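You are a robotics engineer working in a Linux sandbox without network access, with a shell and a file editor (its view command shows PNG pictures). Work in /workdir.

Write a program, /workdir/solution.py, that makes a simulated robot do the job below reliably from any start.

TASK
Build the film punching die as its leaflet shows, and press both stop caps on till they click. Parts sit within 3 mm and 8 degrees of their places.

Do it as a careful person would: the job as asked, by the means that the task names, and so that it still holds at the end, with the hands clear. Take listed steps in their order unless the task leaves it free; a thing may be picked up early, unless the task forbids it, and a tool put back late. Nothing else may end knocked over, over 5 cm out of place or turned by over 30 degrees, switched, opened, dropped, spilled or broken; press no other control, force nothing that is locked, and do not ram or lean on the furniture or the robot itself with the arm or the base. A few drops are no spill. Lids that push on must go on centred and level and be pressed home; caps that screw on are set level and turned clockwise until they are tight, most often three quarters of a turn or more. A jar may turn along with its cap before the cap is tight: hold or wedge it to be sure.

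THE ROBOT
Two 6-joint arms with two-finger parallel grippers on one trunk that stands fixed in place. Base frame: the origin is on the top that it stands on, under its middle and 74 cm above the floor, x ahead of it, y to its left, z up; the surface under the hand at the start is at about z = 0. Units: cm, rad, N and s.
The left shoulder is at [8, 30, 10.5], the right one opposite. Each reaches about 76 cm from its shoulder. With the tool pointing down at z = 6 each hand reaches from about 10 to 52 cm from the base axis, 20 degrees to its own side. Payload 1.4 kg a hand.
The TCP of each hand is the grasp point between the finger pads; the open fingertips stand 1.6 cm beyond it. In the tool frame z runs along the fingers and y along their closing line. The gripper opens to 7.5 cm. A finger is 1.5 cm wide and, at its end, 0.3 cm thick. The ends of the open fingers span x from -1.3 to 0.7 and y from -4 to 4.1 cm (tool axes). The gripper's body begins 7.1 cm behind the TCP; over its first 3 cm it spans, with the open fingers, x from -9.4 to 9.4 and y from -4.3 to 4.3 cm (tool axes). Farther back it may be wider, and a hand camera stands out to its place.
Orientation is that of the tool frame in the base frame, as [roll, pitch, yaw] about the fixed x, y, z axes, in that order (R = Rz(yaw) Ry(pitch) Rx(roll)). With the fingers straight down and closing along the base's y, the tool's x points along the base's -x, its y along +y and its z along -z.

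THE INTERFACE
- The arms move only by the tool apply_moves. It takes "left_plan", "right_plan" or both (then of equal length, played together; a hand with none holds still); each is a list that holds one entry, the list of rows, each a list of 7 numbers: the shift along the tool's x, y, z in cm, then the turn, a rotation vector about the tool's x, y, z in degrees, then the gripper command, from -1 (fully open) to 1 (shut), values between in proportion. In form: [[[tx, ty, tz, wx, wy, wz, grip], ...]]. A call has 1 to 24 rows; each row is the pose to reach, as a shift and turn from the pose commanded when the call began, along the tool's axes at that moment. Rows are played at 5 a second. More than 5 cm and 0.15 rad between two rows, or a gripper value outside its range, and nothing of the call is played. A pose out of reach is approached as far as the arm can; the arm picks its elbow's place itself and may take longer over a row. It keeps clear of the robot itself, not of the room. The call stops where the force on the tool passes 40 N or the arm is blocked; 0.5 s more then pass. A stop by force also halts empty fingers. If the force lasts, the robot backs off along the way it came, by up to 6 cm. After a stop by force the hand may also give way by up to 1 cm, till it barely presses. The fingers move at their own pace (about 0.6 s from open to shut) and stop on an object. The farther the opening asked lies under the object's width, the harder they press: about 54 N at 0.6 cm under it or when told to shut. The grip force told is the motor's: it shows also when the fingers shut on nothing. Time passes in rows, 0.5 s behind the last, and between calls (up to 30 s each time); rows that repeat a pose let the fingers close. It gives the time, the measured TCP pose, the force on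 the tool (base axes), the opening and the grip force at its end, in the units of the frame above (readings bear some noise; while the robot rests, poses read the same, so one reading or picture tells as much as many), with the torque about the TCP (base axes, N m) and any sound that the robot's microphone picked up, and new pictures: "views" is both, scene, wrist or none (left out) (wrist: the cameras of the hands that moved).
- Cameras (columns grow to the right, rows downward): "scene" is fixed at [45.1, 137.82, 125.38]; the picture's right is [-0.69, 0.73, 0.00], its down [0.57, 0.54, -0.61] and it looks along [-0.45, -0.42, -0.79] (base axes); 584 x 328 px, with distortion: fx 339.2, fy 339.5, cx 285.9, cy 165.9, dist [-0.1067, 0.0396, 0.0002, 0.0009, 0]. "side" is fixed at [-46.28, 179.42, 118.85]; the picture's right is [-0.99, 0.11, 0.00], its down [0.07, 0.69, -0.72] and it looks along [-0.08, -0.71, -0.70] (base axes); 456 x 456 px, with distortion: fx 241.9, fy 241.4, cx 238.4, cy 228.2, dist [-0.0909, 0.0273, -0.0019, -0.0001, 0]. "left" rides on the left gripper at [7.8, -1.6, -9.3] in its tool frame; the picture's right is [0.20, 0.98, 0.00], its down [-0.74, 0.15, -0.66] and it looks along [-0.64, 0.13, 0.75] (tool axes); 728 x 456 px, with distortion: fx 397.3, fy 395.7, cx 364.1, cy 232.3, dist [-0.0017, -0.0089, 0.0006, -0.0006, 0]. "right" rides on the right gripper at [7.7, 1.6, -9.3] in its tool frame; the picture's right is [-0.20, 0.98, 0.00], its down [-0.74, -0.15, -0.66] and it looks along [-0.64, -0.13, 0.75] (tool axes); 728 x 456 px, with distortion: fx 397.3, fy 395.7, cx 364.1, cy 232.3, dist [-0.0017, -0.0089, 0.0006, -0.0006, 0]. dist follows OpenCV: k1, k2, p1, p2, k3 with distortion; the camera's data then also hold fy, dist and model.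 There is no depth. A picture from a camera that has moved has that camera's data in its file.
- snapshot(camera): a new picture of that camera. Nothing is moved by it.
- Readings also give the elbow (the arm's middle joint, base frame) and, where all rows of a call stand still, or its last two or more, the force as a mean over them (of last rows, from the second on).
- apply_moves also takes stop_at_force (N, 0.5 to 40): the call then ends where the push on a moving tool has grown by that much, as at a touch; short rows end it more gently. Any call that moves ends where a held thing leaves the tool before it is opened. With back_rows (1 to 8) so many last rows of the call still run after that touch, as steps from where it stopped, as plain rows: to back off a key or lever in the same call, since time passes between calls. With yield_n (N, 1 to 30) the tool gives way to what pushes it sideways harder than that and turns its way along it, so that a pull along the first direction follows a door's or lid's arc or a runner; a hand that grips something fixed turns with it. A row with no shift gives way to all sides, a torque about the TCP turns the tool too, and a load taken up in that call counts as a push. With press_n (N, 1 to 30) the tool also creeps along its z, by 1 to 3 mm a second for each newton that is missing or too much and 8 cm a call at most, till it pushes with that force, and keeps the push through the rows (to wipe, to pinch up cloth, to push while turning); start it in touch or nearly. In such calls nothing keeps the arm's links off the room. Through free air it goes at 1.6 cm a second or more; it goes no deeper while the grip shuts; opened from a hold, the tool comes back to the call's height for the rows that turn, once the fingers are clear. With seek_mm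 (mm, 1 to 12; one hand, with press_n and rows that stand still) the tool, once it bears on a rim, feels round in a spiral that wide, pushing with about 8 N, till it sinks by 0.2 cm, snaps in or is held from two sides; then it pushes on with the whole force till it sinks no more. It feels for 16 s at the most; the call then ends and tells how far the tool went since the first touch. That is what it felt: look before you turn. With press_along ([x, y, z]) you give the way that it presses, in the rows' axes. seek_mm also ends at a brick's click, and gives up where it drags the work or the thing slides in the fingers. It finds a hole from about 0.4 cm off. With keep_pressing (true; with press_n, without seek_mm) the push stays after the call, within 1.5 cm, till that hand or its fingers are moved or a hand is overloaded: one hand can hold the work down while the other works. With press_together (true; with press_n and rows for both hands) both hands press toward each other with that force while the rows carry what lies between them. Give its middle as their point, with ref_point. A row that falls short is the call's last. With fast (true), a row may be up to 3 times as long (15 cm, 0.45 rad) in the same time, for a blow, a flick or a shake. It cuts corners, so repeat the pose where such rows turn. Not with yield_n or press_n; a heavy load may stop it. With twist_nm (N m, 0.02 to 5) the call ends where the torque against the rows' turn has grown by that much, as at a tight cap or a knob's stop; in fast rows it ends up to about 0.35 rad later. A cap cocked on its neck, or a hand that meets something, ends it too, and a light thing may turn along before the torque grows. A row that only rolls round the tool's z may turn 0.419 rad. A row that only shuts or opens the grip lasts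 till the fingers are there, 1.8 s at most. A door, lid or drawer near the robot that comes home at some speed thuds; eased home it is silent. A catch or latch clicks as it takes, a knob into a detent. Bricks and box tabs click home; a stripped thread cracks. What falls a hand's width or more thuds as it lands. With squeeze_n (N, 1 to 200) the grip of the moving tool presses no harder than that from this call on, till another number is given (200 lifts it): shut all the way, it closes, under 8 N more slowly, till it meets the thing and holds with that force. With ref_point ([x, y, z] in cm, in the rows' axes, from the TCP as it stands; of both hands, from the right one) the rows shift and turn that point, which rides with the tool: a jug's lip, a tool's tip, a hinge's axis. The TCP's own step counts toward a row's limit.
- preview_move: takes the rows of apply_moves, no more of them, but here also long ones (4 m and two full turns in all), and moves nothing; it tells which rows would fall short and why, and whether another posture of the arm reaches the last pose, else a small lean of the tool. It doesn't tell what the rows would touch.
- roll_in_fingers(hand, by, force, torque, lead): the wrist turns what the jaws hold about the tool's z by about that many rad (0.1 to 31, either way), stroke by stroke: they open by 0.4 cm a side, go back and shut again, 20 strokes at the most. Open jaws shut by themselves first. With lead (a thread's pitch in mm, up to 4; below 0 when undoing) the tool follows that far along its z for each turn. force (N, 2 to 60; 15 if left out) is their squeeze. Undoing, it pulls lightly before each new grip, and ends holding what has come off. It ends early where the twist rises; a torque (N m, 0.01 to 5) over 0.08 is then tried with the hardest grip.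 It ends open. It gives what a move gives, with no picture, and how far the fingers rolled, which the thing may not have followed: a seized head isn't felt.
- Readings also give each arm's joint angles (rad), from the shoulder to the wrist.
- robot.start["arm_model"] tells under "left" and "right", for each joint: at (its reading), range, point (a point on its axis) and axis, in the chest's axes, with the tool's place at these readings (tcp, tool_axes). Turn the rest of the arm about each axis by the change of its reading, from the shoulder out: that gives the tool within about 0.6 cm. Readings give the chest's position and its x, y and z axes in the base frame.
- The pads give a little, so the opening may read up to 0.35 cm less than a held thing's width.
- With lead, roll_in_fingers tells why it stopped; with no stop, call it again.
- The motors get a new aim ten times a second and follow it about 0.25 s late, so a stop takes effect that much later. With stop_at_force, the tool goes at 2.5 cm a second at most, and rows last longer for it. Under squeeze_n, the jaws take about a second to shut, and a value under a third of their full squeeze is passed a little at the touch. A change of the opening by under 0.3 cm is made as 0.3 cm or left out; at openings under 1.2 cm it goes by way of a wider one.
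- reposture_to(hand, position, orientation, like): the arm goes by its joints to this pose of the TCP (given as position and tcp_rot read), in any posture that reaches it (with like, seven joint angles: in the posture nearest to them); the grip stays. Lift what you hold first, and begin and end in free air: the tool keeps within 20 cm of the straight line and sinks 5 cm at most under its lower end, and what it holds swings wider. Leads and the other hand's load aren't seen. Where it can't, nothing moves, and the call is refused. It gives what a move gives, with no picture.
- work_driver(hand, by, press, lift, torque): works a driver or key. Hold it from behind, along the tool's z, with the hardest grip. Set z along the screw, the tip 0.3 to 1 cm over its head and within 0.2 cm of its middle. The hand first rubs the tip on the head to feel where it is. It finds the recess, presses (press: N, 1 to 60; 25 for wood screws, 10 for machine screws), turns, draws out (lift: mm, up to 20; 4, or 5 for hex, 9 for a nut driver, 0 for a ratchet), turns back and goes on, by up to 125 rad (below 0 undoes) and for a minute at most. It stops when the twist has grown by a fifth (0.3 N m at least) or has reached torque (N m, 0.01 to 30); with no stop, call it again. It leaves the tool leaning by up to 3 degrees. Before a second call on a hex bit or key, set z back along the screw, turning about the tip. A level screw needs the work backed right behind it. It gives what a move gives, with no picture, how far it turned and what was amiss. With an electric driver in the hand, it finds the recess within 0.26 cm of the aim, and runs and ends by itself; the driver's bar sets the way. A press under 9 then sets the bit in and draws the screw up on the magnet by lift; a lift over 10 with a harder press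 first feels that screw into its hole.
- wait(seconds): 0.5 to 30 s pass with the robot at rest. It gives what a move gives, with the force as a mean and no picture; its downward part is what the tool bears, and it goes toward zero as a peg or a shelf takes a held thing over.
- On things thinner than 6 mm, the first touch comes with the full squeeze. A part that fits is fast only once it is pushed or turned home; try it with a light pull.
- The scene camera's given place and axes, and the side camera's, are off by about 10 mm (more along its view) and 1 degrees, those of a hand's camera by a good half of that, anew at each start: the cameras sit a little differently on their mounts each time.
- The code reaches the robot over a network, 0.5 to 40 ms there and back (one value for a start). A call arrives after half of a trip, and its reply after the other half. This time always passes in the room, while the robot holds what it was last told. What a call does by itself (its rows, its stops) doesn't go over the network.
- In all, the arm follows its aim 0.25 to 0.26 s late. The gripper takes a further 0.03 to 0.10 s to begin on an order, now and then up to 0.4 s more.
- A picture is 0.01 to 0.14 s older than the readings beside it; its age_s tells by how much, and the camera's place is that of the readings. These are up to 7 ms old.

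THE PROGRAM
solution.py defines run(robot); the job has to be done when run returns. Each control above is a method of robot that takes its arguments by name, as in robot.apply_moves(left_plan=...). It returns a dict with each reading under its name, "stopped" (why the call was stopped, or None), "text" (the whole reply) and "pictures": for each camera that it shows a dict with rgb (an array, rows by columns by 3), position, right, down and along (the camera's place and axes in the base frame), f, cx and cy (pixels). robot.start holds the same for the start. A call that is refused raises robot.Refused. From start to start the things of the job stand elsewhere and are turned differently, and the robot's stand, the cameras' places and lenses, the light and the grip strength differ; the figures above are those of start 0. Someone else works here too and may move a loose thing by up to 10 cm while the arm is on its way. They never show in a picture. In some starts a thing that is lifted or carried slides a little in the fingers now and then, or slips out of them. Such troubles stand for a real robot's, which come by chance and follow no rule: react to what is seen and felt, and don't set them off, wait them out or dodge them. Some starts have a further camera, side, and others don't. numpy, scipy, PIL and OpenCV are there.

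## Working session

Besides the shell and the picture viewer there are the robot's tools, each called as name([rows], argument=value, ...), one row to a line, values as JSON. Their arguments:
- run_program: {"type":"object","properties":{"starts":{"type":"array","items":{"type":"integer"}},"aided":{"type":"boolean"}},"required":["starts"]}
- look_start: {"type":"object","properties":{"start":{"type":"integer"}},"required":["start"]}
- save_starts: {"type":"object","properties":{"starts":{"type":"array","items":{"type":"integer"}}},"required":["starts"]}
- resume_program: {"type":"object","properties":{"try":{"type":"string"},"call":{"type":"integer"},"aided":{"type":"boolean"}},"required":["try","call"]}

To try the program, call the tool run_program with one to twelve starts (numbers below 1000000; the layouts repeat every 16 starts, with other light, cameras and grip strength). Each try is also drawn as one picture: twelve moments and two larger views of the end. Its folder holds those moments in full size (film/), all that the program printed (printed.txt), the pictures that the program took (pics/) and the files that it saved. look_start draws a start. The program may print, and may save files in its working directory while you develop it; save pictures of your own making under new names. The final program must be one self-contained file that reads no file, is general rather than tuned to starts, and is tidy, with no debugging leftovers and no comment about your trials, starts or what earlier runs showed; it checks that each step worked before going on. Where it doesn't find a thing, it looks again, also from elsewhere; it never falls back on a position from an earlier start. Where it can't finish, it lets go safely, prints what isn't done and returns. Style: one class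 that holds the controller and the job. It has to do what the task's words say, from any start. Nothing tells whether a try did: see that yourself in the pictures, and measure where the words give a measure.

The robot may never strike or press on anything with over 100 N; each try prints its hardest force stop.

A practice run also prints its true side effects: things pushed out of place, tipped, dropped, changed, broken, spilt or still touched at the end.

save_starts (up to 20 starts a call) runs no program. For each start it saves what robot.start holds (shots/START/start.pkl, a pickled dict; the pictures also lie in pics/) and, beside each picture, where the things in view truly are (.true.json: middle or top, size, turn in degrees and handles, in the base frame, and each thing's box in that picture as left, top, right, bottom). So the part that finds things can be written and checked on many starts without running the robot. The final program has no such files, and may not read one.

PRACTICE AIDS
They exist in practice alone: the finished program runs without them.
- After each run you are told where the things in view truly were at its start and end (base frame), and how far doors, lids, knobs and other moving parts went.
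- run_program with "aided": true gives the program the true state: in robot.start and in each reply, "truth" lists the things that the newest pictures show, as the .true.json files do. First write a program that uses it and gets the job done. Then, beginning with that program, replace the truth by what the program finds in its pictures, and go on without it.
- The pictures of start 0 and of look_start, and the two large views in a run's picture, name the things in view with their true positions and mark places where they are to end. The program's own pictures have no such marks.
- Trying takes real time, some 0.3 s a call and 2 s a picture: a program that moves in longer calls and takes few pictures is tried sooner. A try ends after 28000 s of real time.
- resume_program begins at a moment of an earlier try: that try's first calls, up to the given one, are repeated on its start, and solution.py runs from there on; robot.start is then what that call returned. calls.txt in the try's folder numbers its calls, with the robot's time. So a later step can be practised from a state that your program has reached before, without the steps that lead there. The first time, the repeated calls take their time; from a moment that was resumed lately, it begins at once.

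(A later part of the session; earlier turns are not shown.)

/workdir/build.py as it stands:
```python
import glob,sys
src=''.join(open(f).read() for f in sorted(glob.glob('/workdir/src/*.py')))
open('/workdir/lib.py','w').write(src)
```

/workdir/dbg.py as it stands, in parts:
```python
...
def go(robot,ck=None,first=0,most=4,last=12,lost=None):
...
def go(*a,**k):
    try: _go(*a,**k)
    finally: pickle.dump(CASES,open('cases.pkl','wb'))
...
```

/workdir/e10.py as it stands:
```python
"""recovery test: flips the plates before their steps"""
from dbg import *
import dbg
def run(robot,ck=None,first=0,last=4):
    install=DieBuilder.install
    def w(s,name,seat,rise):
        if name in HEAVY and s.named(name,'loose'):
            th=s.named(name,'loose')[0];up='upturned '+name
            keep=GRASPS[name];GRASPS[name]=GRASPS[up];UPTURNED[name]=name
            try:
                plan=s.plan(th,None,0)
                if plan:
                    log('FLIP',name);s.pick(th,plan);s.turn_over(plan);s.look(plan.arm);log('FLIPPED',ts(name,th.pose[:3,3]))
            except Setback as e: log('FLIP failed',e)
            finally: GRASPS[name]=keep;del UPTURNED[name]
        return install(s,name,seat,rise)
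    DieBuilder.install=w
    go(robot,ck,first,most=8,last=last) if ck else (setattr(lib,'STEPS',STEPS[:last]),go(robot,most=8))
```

run_program(starts=[304,305,306,307,310,311], aided=true)

```text
start 304: the program ran to its end; ended at 711 s after 423 calls; force stops 0; side effects: none; picture: runs/050_start304/film.png
truly, at the start (base frame, cm): black die plate middle [34.2, 64.0, 0.5], turned 168.0 degrees; brass guide plate middle [10.4, 52.2, 0.4], turned 57.0 degrees; red top plate middle [40.8, 29.3, 0.6], turned 58.0 degrees; window punch middle [40.3, 52.3, 1.7], turned 51.0 degrees; yellow die spring middle [13.7, 26.8, 1.9], turned -72.0 degrees; yellow die spring middle [18.9, 9.0, 1.9], turned 141.0 degrees; black stop cap middle [48.5, 12.4, 0.9], turned 107.0 degrees; black stop cap middle [39.5, 10.8, 0.9], turned -126.0 degrees; scrap tray middle [31.5, -39.0, 1.1], turned -90.0 degrees; black front bezel middle [28.0, -19.0, 3.8], turned -90.0 degrees; new screen middle [28.0, -19.0, 2.6], turned -90.0 degrees; panel back case middle [28.0, -19.0, 2.9], turned -90.0 degrees; display leaflet middle [58.9, -19.0, 13.3], turned -90.0 degrees; punching die leaflet middle [61.6, 36.2, 13.3], turned -88.0 degrees; cracked screen middle [25.5, 0.5, 1.6], turned -87.0 degrees
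truly, at the end (base frame, cm): black die plate middle [27.5, 40.5, 2.7], turned -90.0 degrees; brass guide plate middle [27.5, 40.6, 3.6], turned -90.0 degrees; red top plate middle [40.8, 29.3, 0.6], turned 58.0 degrees; window punch middle [40.3, 52.3, 1.7], turned 51.0 degrees; steel dowel middle [27.5, 45.5, 2.8], turned -136.0 degrees; yellow die spring middle [13.7, 26.8, 1.9], turned -72.0 degrees; steel dowel middle [27.5, 35.5, 2.8], turned 14.0 degrees; yellow die spring middle [18.9, 9.0, 1.9], turned 141.0 degrees; black front bezel middle [28.0, -19.0, 3.8], turned -90.0 degrees; new screen middle [28.0, -19.0, 2.6], turned -90.0 degrees; panel back case middle [28.0, -19.0, 2.9], turned -90.0 degrees; scrap tray middle [31.5, -39.0, 1.1], turned -90.0 degrees; display leaflet middle [58.9, -19.0, 13.3], turned -90.0 degrees; cracked screen middle [25.5, 0.5, 1.6], turned -87.0 degrees; punching die leaflet middle [61.6, 36.2, 13.3], turned -88.0 degrees
The die is built and both caps have clicked.

start 305: the program ran to its end; ended at 654 s after 406 calls; force stops 0; side effects: none; picture: runs/050_start305/film.png
truly, at the start (base frame, cm): black die plate middle [35.2, 36.0, 0.5], turned 3.0 degrees; brass guide plate middle [12.7, 6.4, 0.4], turned -174.0 degrees; red top plate middle [41.1, 12.6, 0.6], turned 70.0 degrees; window punch middle [25.7, 27.8, 1.7], turned 27.0 degrees; square punch middle [16.4, -5.9, 1.7], turned 11.0 degrees; yellow die spring middle [36.4, -3.6, 1.9], turned 118.0 degrees; yellow die spring middle [36.2, -14.5, 1.9], turned 96.0 degrees; black stop cap middle [41.9, -2.4, 0.9], turned -146.0 degrees; black stop cap middle [14.8, -13.5, 0.9], turned -162.0 degrees; cracked screen middle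 [25.5, -29.5, 1.6], turned -87.0 degrees; silver thumb nut middle [28.0, -43.4, 4.9], turned -90.0 degrees; black front bezel middle [28.0, -49.0, 3.8], turned -90.0 degrees; clear cover window middle [28.0, -49.0, 3.2], turned -90.0 degrees; new screen middle [28.0, -49.0, 2.6], turned -90.0 degrees; panel back case middle [28.0, -49.0, 2.9], turned -90.0 degrees; display leaflet middle [58.9, -49.0, 13.3], turned -90.0 degrees
truly, at the end (base frame, cm): black die plate middle [27.5, 10.5, 2.7], turned -90.0 degrees; brass guide plate middle [27.5, 10.5, 3.6], turned -90.0 degrees; red top plate middle [41.1, 12.6, 0.6], turned 70.0 degrees; window punch middle [25.7, 27.8, 1.7], turned 27.0 degrees; square punch middle [16.4, -5.9, 1.7], turned 11.0 degrees; pilot punch middle [8.0, -13.3, 1.7], turned -142.0 degrees; steel dowel middle [27.5, 15.5, 2.8], turned 0.0 degrees; yellow die spring middle [36.4, -3.6, 1.9], turned 118.0 degrees; steel dowel middle [27.5, 5.5, 2.8], turned -90.0 degrees; yellow die spring middle [36.2, -14.5, 1.9], turned 96.0 degrees; black stop cap middle [41.9, -2.4, 0.9], turned -146.0 degrees; black stop cap middle [14.8, -13.5, 0.9], turned -162.0 degrees; cracked screen middle [25.5, -29.5, 1.6], turned -87.0 degrees; silver thumb nut middle [28.0, -43.4, 4.9], turned -90.0 degrees; black front bezel middle [28.0, -49.0, 3.8], turned -90.0 degrees; clear cover window middle [28.0, -49.0, 3.2], turned -90.0 degrees
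The die is built and both caps have clicked.

start 306: the program ran to its end; ended at 655 s after 370 calls; force stops 0; side effects: none; picture: runs/050_start306/film.png
truly, at the start (base frame, cm): black die plate middle [36.4, 55.6, 0.5], turned 81.0 degrees; brass guide plate middle [15.8, 46.7, 0.4], turned 17.0 degrees; red top plate middle [38.5, 33.1, 0.6], turned -88.0 degrees; window punch middle [38.3, 19.4, 1.7], turned -102.0 degrees; yellow die spring middle [48.3, 23.4, 1.9], turned -82.0 degrees; black stop cap middle [42.9, 20.6, 0.9], turned -64.0 degrees; black front bezel middle [28.0, -29.0, 3.8], turned -90.0 degrees; silver thumb nut middle [28.0, -23.4, 4.9], turned -90.0 degrees; new screen middle [28.0, -29.0, 2.6], turned -90.0 degrees; panel back case middle [28.0, -29.0, 2.9], turned -90.0 degrees; display leaflet middle [58.9, -29.0, 13.3], turned -90.0 degrees; punching die leaflet middle [62.2, 37.5, 13.3], turned -90.0 degrees; scrap tray middle [31.5, -49.0, 1.1], turned -90.0 degrees; cracked screen middle [25.5, -9.5, 1.6], turned -87.0 degrees
truly, at the end (base frame, cm): black die plate middle [27.5, 30.5, 2.7], turned -90.0 degrees; brass guide plate middle [27.5, 30.5, 3.6], turned -90.0 degrees; red top plate middle [38.5, 33.1, 0.6], turned -88.0 degrees; window punch middle [38.3, 19.4, 1.7], turned -102.0 degrees; square punch middle [14.9, 28.3, 1.7], turned -124.0 degrees; pilot punch middle [9.4, 1.3, 1.7], turned -96.0 degrees; steel dowel middle [27.5, 35.5, 2.8], turned 179.0 degrees; steel dowel middle [27.5, 25.5, 2.8], turned -30.0 degrees; yellow die spring middle [48.3, 23.4, 1.9], turned -82.0 degrees; black stop cap middle [42.9, 20.6, 0.9], turned -64.0 degrees; silver thumb nut middle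 [28.0, -23.4, 4.9], turned -90.0 degrees; black front bezel middle [28.0, -29.0, 3.8], turned -90.0 degrees; new screen middle [28.0, -29.0, 2.6], turned -90.0 degrees; panel back case middle [28.0, -29.0, 2.9], turned -90.0 degrees; cracked screen middle [25.5, -9.5, 1.6], turned -87.0 degrees; scrap tray middle [31.5, -49.0, 1.1], turned -90.0 degrees
The die is built and both caps have clicked.

start 307: the program ran to its end; ended at 641 s after 386 calls; force stops 0; side effects: none; picture: runs/050_start307/film.png
truly, at the start (base frame, cm): black die plate middle [13.2, 2.3, 0.5], turned 140.0 degrees; brass guide plate middle [34.0, 29.7, 0.4], turned 168.0 degrees; red top plate middle [38.5, 11.0, 0.6], turned -90.0 degrees; window punch middle [15.1, 24.4, 1.7], turned -78.0 degrees; square punch middle [41.9, -5.3, 1.7], turned 127.0 degrees; yellow die spring middle [46.5, -1.5, 1.9], turned 104.0 degrees; yellow die spring middle [19.6, -16.4, 1.9], turned -93.0 degrees; black stop cap middle [47.7, 15.7, 0.9], turned -6.0 degrees; black stop cap middle [17.2, -9.8, 0.9], turned 20.0 degrees; cracked screen middle [25.5, -29.5, 1.6], turned -87.0 degrees; silver thumb nut middle [28.0, -43.4, 4.9], turned -90.0 degrees; black front bezel middle [28.0, -49.0, 3.8], turned -90.0 degrees; clear cover window middle [28.0, -49.0, 3.2], turned -90.0 degrees; new screen middle [28.0, -49.0, 2.6], turned -90.0 degrees; panel back case middle [28.0, -49.0, 2.9], turned -90.0 degrees; punching die leaflet middle [62.3, 17.1, 13.3], turned -90.0 degrees
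truly, at the end (base frame, cm): black die plate middle [27.5, 10.5, 2.7], turned -90.0 degrees; brass guide plate middle [27.5, 10.5, 3.6], turned -90.0 degrees; red top plate middle [38.5, 11.0, 0.6], turned -90.0 degrees; window punch middle [15.1, 24.4, 1.7], turned -78.0 degrees; square punch middle [41.9, -5.3, 1.7], turned 127.0 degrees; steel dowel middle [27.5, 15.5, 2.8], turned 0.0 degrees; yellow die spring middle [46.5, -1.5, 1.9], turned 104.0 degrees; steel dowel middle [27.5, 5.5, 2.8], turned 16.0 degrees; yellow die spring middle [19.6, -16.4, 1.9], turned -93.0 degrees; black stop cap middle [47.7, 15.7, 0.9], turned -6.0 degrees; black stop cap middle [17.2, -9.8, 0.9], turned 20.0 degrees; cracked screen middle [25.5, -29.5, 1.6], turned -87.0 degrees; silver thumb nut middle [28.0, -43.4, 4.9], turned -90.0 degrees; black front bezel middle [28.0, -49.0, 3.8], turned -90.0 degrees; clear cover window middle [28.0, -49.0, 3.2], turned -90.0 degrees; new screen middle [28.0, -49.0, 2.6], turned -90.0 degrees
The die is built and both caps have clicked.

start 310: the program ran to its end; ended at 666 s after 409 calls; force stops 0; side effects: none; picture: runs/050_start310/film.png
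truly, at the start (base frame, cm): black die plate middle [38.8, 36.4, 0.5], turned 89.0 degrees; brass guide plate middle [21.8, 41.4, 0.4], turned 65.0 degrees; red top plate middle [41.8, 12.4, 0.6], turned -75.0 degrees; window punch middle [10.3, 1.1, 1.7], turned 43.0 degrees; black stop cap middle [38.0, 25.1, 0.9], turned 64.0 degrees; black stop cap middle [47.1, -7.3, 0.9], turned -12.0 degrees; black front bezel middle [28.0, -39.0, 3.8], turned -90.0 degrees; new screen middle [28.0, -39.0, 2.6], turned -90.0 degrees; panel back case middle [28.0, -39.0, 2.9], turned -90.0 degrees; cracked screen middle [25.5, -19.5, 1.6], turned -87.0 degrees; punching die leaflet middle [60.1, 24.2, 13.3], turned -96.0 degrees; display leaflet middle [58.9, -39.0, 13.3], turned -90.0 degrees; scrap tray middle [31.5, -59.0, 1.1], turned -90.0 degrees; blue plug middle [29.9, 64.3, 0.6], turned -180.0 degrees; yellow plug middle [21.7, 63.5, 0.6], turned 180.0 degrees
truly, at the end (base frame, cm): black die plate middle [27.5, 20.5, 2.7], turned -90.0 degrees; brass guide plate middle [27.5, 20.5, 3.6], turned -90.0 degrees; red top plate middle [41.8, 12.4, 0.6], turned -75.0 degrees; window punch middle [10.3, 1.1, 1.7], turned 43.0 degrees; square punch middle [52.6, -1.3, 1.7], turned -123.0 degrees; steel dowel middle [27.5, 25.5, 2.8], turned 150.0 degrees; yellow die spring middle [33.7, 9.8, 1.9], turned 46.0 degrees; steel dowel middle [27.5, 15.5, 2.8], turned -74.0 degrees; black stop cap middle [38.0, 25.1, 0.9], turned 64.0 degrees; black stop cap middle [47.1, -7.3, 0.9], turned -12.0 degrees; black front bezel middle [28.0, -39.0, 3.8], turned -90.0 degrees; cracked screen middle [25.5, -19.5, 1.6], turned -87.0 degrees; display leaflet middle [58.9,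 -39.0, 13.3], turned -90.0 degrees; punching die leaflet middle [60.1, 24.2, 13.3], turned -96.0 degrees; scrap tray middle [31.5, -59.0, 1.1], turned -90.0 degrees; yellow plug middle [21.7, 63.5, 0.6], turned 180.0 degrees
The die is built and both caps have clicked.

start 311: the program ran to its end; ended at 832 s after 476 calls; force stops 0; side effects: none; picture: runs/050_start311/film.png
truly, at the start (base frame, cm): black die plate middle [32.2, 23.4, 0.5], turned 108.0 degrees; brass guide plate middle [17.6, 21.3, 0.4], turned 164.0 degrees; red top plate middle [42.7, 3.4, 0.6], turned -80.0 degrees; window punch middle [40.2, -17.8, 1.7], turned -163.0 degrees; pilot punch middle [47.0, -12.9, 1.7], turned 24.0 degrees; yellow die spring middle [14.1, -1.9, 1.9], turned 38.0 degrees; yellow die spring middle [20.6, -11.8, 1.9], turned 4.0 degrees; black stop cap middle [51.0, -22.3, 0.9], turned 17.0 degrees; cracked screen middle [25.5, -39.5, 1.6], turned -87.0 degrees; red plug middle [34.0, 46.3, 0.6], turned 180.0 degrees; silver thumb nut middle [28.0, -53.4, 4.9], turned -90.0 degrees; punching die leaflet middle [61.3, 9.6, 13.3], turned -88.0 degrees; black front bezel middle [28.0, -59.0, 3.8], turned -90.0 degrees; clear cover window middle [28.0, -59.0, 3.2], turned -90.0 degrees; new screen middle [28.0, -59.0, 2.6], turned -90.0 degrees; panel back case middle [28.0, -59.0, 2.9], turned -90.0 degrees
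truly, at the end (base frame, cm): black die plate middle [27.5, 0.5, 2.7], turned -90.0 degrees; brass guide plate middle [27.5, 0.5, 3.6], turned -90.0 degrees; red top plate middle [42.7, 3.4, 0.6], turned -80.0 degrees; window punch middle [40.2, -17.8, 1.7], turned -163.0 degrees; square punch middle [54.6, -19.9, 1.7], turned 85.0 degrees; pilot punch middle [47.0, -12.9, 1.7], turned 24.0 degrees; steel dowel middle [27.5, 5.5, 2.8], turned 179.0 degrees; yellow die spring middle [14.1, -1.9, 1.9], turned 38.0 degrees; steel dowel middle [27.5, -4.5, 2.8], turned -29.0 degrees; yellow die spring middle [20.6, -11.8, 1.9], turned 4.0 degrees; black stop cap middle [51.0, -22.3, 0.9], turned 17.0 degrees; cracked screen middle [25.5, -39.5, 1.6], turned -87.0 degrees; silver thumb nut middle [28.0, -53.4, 4.9], turned -90.0 degrees; black front bezel middle [28.0, -59.0, 3.8], turned -90.0 degrees; clear cover window middle [28.0, -59.0, 3.2], turned -90.0 degrees; new screen middle [28.0, -59.0, 2.6], turned -90.0 degrees
Trying again: the die plate slipped out of the fingers.
Trying again: the guide plate slipped out of the fingers.
Trying again: the guide plate slipped out of the fingers.
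The die is built and both caps have clicked.
```

```bash
cd /workdir; for s in 304 305 306 307 310 311; do echo == $s; grep -E "FLIP|TURN|SETBACK|THINGS \[\('up|PLAN (up|none)|left the tool|blocked|out of reach" runs/050_start$s/log.txt | cut -c1-130; done
```

```text
== 304
[136] FLIP die plate
[148] TURN OVER
[172] FLIPPED 
[181] THINGS [('upturned die plate', 'loose', [32.0, 64.9])]
[183] PLAN upturned die plate [31.97 64.91] left cost 9.1 pitch 0.17 grasp 18 19 
[195] TURN OVER
[270] FLIP guide plate
[280] TURN OVER
[305] FLIPPED TRUE [9.7, 51.8, 0.4] yaw -123.0 tilt 180
[314] THINGS [('upturned guide plate', 'loose', [8.7, 51.8])]
[316] PLAN upturned guide plate [ 8.71 51.82] left cost 5.5 pitch 0.00 grasp 0 1 
[327] TURN OVER
== 305
[116] FLIP die plate
[127] TURN OVER
[152] FLIPPED TRUE [34.3, 36.0, 0.5] yaw -177.0 tilt 180
[161] THINGS [('upturned die plate', 'loose', [34.2, 37.6])]
[163] PLAN upturned die plate [34.23 37.58] left cost 6.2 pitch 0.00 grasp 0 1 
[174] TURN OVER
[261] FLIP guide plate
[272] TURN OVER
[297] FLIPPED 
[308] THINGS [('upturned guide plate', 'loose', [11.8, 7.2])]
[316] PLAN upturned guide plate [11.76  7.16] right cost 10.0 pitch 0.00 grasp 16 17 
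[327] TURN OVER
== 306
[112] FLIP die plate
[122] TURN OVER
[146] FLIPPED 
[156] THINGS [('upturned die plate', 'loose', [34.6, 55.0])]
[158] PLAN upturned die plate [34.56 55.04] left cost 8.0 pitch 0.17 grasp 2 3 
[168] TURN OVER
[242] FLIP guide plate
[254] TURN OVER
[278] FLIPPED TRUE [15.2, 46.6, 0.4] yaw -163.0 tilt 180
[287] THINGS [('upturned guide plate', 'loose', [13.7, 46.9])]
[289] PLAN upturned guide plate [13.69 46.89] left cost 5.3 pitch 0.00 grasp 0 1 
[299] TURN OVER
== 307
[123] FLIP die plate
[131] TURN OVER
[155] FLIPPED TRUE [14.9, 1.1, 0.5] yaw -39.0 tilt 180
[166] THINGS [('upturned die plate', 'loose', [15.6, 1.2])]
[169] PLAN upturned die plate [15.57  1.15] left cost 6.6 pitch 0.00 grasp 16 17 
[178] TURN OVER
[256] FLIP guide plate
[265] TURN OVER
[290] FLIPPED 
[299] THINGS [('upturned guide plate', 'loose', [33.2, 30.3])]
[301] PLAN upturned guide plate [33.16 30.34] left cost 5.9 pitch 0.00 grasp 16 17 
[311] TURN OVER
== 310
[110] FLIP die plate
[121] TURN OVER
[145] FLIPPED TRUE [38.9, 39.7, 0.5] yaw -92.0 tilt 180
[154] THINGS [('upturned die plate', 'loose', [40.1, 39.6])]
[156] PLAN upturned die plate [40.08 39.56] left cost 6.9 pitch 0.00 grasp 0 1 
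[168] TURN OVER
[280] FLIP guide plate
[291] TURN OVER
[315] FLIPPED 
[324] THINGS [('upturned guide plate', 'loose', [22.5, 40.8])]
[326] PLAN upturned guide plate [22.46 40.76] left cost 5.4 pitch 0.00 grasp 0 1 
[338] TURN OVER
== 311
[109] FLIP die plate
[118] TURN OVER
[142] FLIPPED TRUE [32.5, 24.1, 0.5] yaw -73.0 tilt 180
[152] THINGS [('upturned die plate', 'loose', [31.5, 23.6])]
[154] PLAN upturned die plate [31.47 23.59] left cost 5.8 pitch 0.00 grasp 16 17 
[164] TURN OVER
[211]    >> stopped in row 8 (left hand): the held thing left the tool
[211] SETBACK the die plate slipped out of the fingers
[289] FLIP guide plate
[298] TURN OVER
[309]    >> left hand out of reach, approached as far as the arm can: row 2 (row 2: the arm would meet the robot's body; short by 
[310]    >> left hand out of reach, approached as far as the arm can: row 1 (row 1: the arm would meet the robot's body; short by 
[322] FLIPPED TRUE [18.3, 21.2, 0.4] yaw -16.0 tilt 180
[332] THINGS [('upturned guide plate', 'loose', [17.2, 20.8])]
[340] PLAN upturned guide plate [17.24 20.82] left cost 7.5 pitch -0.35 grasp 24 25 
[351] TURN OVER
[360]    >> left hand out of reach, approached as far as the arm can: row 2 (row 2: joint 4 at its end (1 is at the shoulder); sho
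[361]    >> left hand out of reach, approached as far as the arm can: row 12 (row 12: joint 4 at its end (1 is at the shoulder); s
[362]    >> left hand out of reach, approached as far as the arm can: row 2 (row 2: joint 4 at its end (1 is at the shoulder); sho
[363]    >> left hand out of reach, approached as far as the arm can: row 2 (row 2: joint 4 at its end (1 is at the shoulder); sho
[366]    >> stopped in row 4 (left hand): the held thing left the tool
[366] SETBACK the guide plate slipped out of the fingers
[419]    >> stopped in row 10 (left hand): the held thing left the tool
[419] SETBACK the guide plate slipped out of the fingers
```

```bash
cd /workdir
cat > solution.py <<'EOF'
import sys; sys.path.insert(0,'/workdir')
from dbg import *
def run(robot):
    go(robot,'/workdir/runs/047_start277/ck_4.pkl',4,most=10,last=6,lost=347)
EOF
```

```text
(no output)
```

resume_program(try="047_start277", call=347, aided=true)

```text
start 277: the program ran to its end; ended at 1223 s after 416 calls; force stops 0; side effects: none; picture: runs/051_start277/film.png
truly, at the start (base frame, cm): black die plate middle [26.0, 60.5, 0.5], turned 130.0 degrees; brass guide plate middle [13.0, 45.6, 0.4], turned -73.0 degrees; red top plate middle [38.7, 54.0, 0.6], turned -91.0 degrees; window punch middle [39.0, 26.0, 1.7], turned 60.0 degrees; yellow die spring middle [49.0, 12.4, 1.9], turned 126.0 degrees; black stop cap middle [39.5, 40.1, 0.9], turned 122.0 degrees; scrap tray middle [31.5, -39.0, 1.1], turned -90.0 degrees; black front bezel middle [28.0, -19.0, 3.8], turned -90.0 degrees; display leaflet middle [58.9, -19.0, 13.3], turned -90.0 degrees; punching die leaflet middle [59.2, 42.2, 13.3], turned -82.0 degrees; cracked screen middle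 [25.5, 0.5, 1.6], turned -87.0 degrees
truly, at the end (base frame, cm): black die plate middle [27.5, 40.5, 2.7], turned -90.0 degrees; brass guide plate middle [27.5, 40.5, 3.6], turned -90.0 degrees; red top plate middle [38.7, 54.0, 0.6], turned -91.0 degrees; window punch middle [39.0, 26.0, 1.7], turned 60.0 degrees; square punch middle [27.3, 41.9, 4.2], turned 0.0 degrees; pilot punch middle [28.4, 43.9, 4.2], turned -102.0 degrees; steel dowel middle [27.5, 45.5, 2.8], turned -136.0 degrees; steel dowel middle [27.5, 35.5, 2.8], turned 15.0 degrees; yellow die spring middle [16.0, 11.8, 1.9], turned -131.0 degrees; black stop cap middle [39.5, 40.1, 0.9], turned 122.0 degrees; black stop cap middle [14.8, 28.2, 0.9], turned -94.0 degrees; black front bezel middle [28.0, -19.0, 3.8], turned -90.0 degrees; scrap tray middle [31.5, -39.0, 1.1], turned -90.0 degrees; display leaflet middle [58.9, -19.0, 13.3], turned -90.0 degrees; punching die leaflet middle [59.2, 42.2, 13.3], turned -82.0 degrees
Trying again: the hand does not get to its place.
Trying again: no grasp reaches the lying pilot punch.
Trying again: no grasp reaches the lying pilot punch.
Trying again: the square punch is not where it was seen.
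Trying again: the hand does not get to its place.
The die is built and both caps have clicked.
```

```bash
cd /workdir && W=170 ./lg 051_start277 "offset|press" | head -70
```

```text
[347] STEP 4 pilot punch t=0 real 386
[347] SEARCH pilot punch 0
[356] CHANGES [array([15.58, 34.96,  0.  ]), array([22.93, 45.84,  0.  ])]
[370] IDENTIFIED [15.58 34.96  0.  ] nothing TRUE [22.2, 45.7, 0.7] yaw 3.0 tilt 90
[375] IDENTIFIED [22.93 45.84  0.  ] lying pilot punch [22.64 45.65] 92 TRUE [22.2, 45.7, 0.7] yaw 3.0 tilt 90
[375] PLAN none
[375] DRAG TRUE [22.2, 45.7, 0.7] yaw 3.0 tilt 90
[375] WAYS lying pilot punch [22.64 45.65  0.  ] [0. 0. 1.] [array([ 0., 11.,  0.]), array([0., 8., 0.]), array([ 0., 14.,  0.]), array([5.5 , 9.53, 0.  ]), array([ 7.  ,
[383] SETTLE off (-0.06 -0.48 0.92|0.6 -0.3 0.4) at [23.05 43.87  4.03] joints [-1.14 -0.13  2.42  0.91  1.23  1.49] aim [-1.11 -0.07  2.45  0.79  1.24  1.52] want [-1.13
[383] SETBACK the hand does not get to its place
[385] PLAN none
[385] DRAG TRUE [22.2, 45.7, 0.7] yaw 3.0 tilt 90
[385] WAYS lying pilot punch [24.03 46.49  0.  ] [0. 0. 1.] [array([5.5 , 9.53, 0.  ]), array([4.  , 6.93, 0.  ]), array([12.12, -7.  ,  0.  ]), array([ 7.  , 12.12,  0. 
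[403]    >> stopped in row 11 (left hand): the arm was blocked (hand on something outside)
[406] DRAGGED True
[406] SEARCH pilot punch 0
[416] CHANGES [array([22.82, 48.79,  0.  ]), array([15.56, 34.86,  0.  ]), array([28.76, 30.73,  2.2 ])]
[421] IDENTIFIED [22.82 48.79  0.  ] lying pilot punch [22.87 48.72] 104 TRUE [22.4, 48.9, 0.6] yaw 15.0 tilt 90
[421] PLAN none
[421] DRAG TRUE [22.4, 48.9, 0.6] yaw 15.0 tilt 90
[421] WAYS lying pilot punch [22.87 48.72  0.  ] [0. 0. 1.] [array([0., 6., 0.]), array([0., 8., 0.]), array([4.  , 6.93, 0.  ]), array([-2.25, -3.9 ,  0.  ]), array([0. 
[438] DRAGGED True
[438] SEARCH pilot punch 0
[448] CHANGES [array([23.92, 52.9 ,  0.  ]), array([15.61, 34.91,  0.  ])]
[454] IDENTIFIED [23.92 52.9   0.  ] lying pilot punch [23.9  52.87] 111 TRUE [23.5, 52.9, 0.6] yaw -158.0 tilt 90
[458] PLAN lying pilot punch [23.9  52.87] left cost 4.0 pitch 0.00 grasp 0 0 STAGE [18.   50.32] lying pilot punch
[474] PICKED width 1.16 hold (0.02 0.00 0.08|0.0 0.1 0.0)
[474] SET DOWN
[490] PLAN lying pilot punch [18.  50.2] left cost 7.2 pitch -0.62 grasp 5 5 STAGE [22.32 62.88] pilot punch
[507] PICKED width 1.16 hold (0.03 0.00 0.03|0.0 -0.0 0.0)
[507] SET DOWN
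[525] IDENTIFIED [22.25 63.    0.  ] pilot punch [22.49 63.31] 0 TRUE [21.8, 63.4, 1.7] yaw 139.0 tilt 0
[527] PLAN pilot punch [22.49 63.31] left cost 3.5 pitch 0.00 grasp 88 8 
[543] PICKED width 1.16 hold (-0.07 -0.00 0.12|-0.0 0.1 -0.0)
[557] ENTERED
[562] HEIGHT pilot punch 0.03 TRUE [28.4, 43.9, 4.2] yaw -102.0 tilt 0
[564] STEP 5 square punch t=942 real 729
[566] PLAN square punch [20.82 36.85] left cost 3.2 pitch 0.00 grasp 8 0 
[570] SETBACK the square punch is not where it was seen
[572] SEARCH square punch 0
[583] CHANGES [array([15.44, 34.95,  0.  ])]
[593] IDENTIFIED [15.44 34.95  0.  ] lying square punch [15.4  35.52] -76 TRUE [14.9, 35.4, 0.8] yaw 15.0 tilt 90
[615] PLAN lying square punch [15.4  35.52] left cost 5.8 pitch -0.17 grasp 8 8 STAGE [16.   56.32] lying square punch
[619]    >> left hand out of reach, approached as far as the arm can: row 3 (row 3: the arm would meet the robot's body; short by 0.3 cm and 0.0 rad)
[620]    >> left hand out of reach, approached as far as the arm can: row 2 (row 2: the arm would meet the robot's body; short by 0.6 cm and 0.0 rad)
[621]    >> left hand out of reach, approached as far as the arm can: row 1 (row 1: the arm would meet the robot's body; short by 0.6 cm and 0.0 rad)
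[622]    >> left hand out of reach, approached as far as the arm can: row 1 (row 1: the arm would meet the robot's body; short by 0.4 cm and 0.0 rad)
[622] SETTLE off (-0.26 -0.02 1.42|0.2 -0.2 -0.1) at [15.31 35.35  5.54] joints [-1.02 -0.43  2.5   1.21  1.46  0.81] aim [-1.02 -0.43  2.5   1.21  1.46  0.81] want [-1.0
[622] SETBACK the hand does not get to its place
[643] PLAN lying square punch [15.32 35.4 ] left cost 6.5 pitch -0.17 grasp 8 8 STAGE [16.   56.32] lying square punch
[659]    >> left hand out of reach, approached as far as the arm can: row 2 (row 2: the arm would meet the robot's body; short by 0.4 cm and 0.0 rad)
[659] PICKED width 1.38 hold (-0.02 0.00 -0.05|-0.0 -0.1 -0.0)
[659] SET DOWN
[674] PLAN lying square punch [16.05 56.19] left cost 7.3 pitch -0.62 grasp 5 5 STAGE [22.65 62.7 ] square punch
[693] PICKED width 1.40 hold (-0.11 0.00 -0.00|0.0 0.2 0.0)
[693] SET DOWN
[714] IDENTIFIED [21.99 62.58  0.  ] square punch [21.95 63.16] 32 TRUE [21.5, 62.9, 1.7] yaw 121.0 tilt 0
[716] PLAN square punch [21.95 63.16] left cost 5.0 pitch 0.00 grasp 0 0 
[733] PICKED width 1.40 hold (0.14 0.00 0.14|0.0 0.3 0.0)
[754] ENTERED
[759] HEIGHT square punch -0.0 TRUE [27.3, 41.9, 4.2] yaw 0.0 tilt 0
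[763] END t=1223 real 975
```

```bash
cd /workdir && python3 build.py && cp lib.py solution.py && cp lib.py fallback2.py && cat sm.py
```

```text
"""summary of runs: sm.py RUN"""
import sys,glob,re
for d in sorted(glob.glob('/workdir/runs/'+sys.argv[1]+'*'),key=lambda d:int(d.split('start')[1])):
    try: L=open(d+'/log.txt').read().split('\n')
    except OSError: continue
    out=[];cur=''
    for l in L:
        n=l.split(']')[0][1:]
        if ' STEP ' in l: out.append(cur);cur=l.split()[2]+':';taps=0
        elif ' PLAN ' in l: cur+=('L' if ' left ' in l else 'R' if ' right ' in l else '?')+('s' if 'STAGE' in l else '')+('p%s'%m[1] if (m:=re.search(r'pitch (-?0\.[1-9])',l)) else '');taps=0
        elif 'press 9 ' in l: cur+='(%s)'%re.search(r'dz (\S+)',l)[1].replace('0.','.')
        elif 'press 10 ' in l: taps+=1
        elif 'ENTERED' in l: cur+='t%d'%taps
        elif ' HEIGHT ' in l: cur+='h'+re.search(r'HEIGHT \D+ (None|\S+)',l)[1].replace('0.','.') if 'None' not in l else 'hNONE'
        elif 'SETBACK' in l: cur+=' <%s %s> '%(n,l.split('SETBACK the ')[-1])
        elif re.search('SEARCH|TAMP|PUT ASIDE|RAISE',l): cur+=' '+l.split()[1]+'@'+n+' '
        elif '>> ' in l and not re.search(r': force$|heard: snap$',l): cur+=' {%s %s} '%(n,l.split('>> ')[1][:70])
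        elif ' END ' in l: cur+=' '+l
    print(d.split('/')[-1],' '.join(out+[cur]))
```

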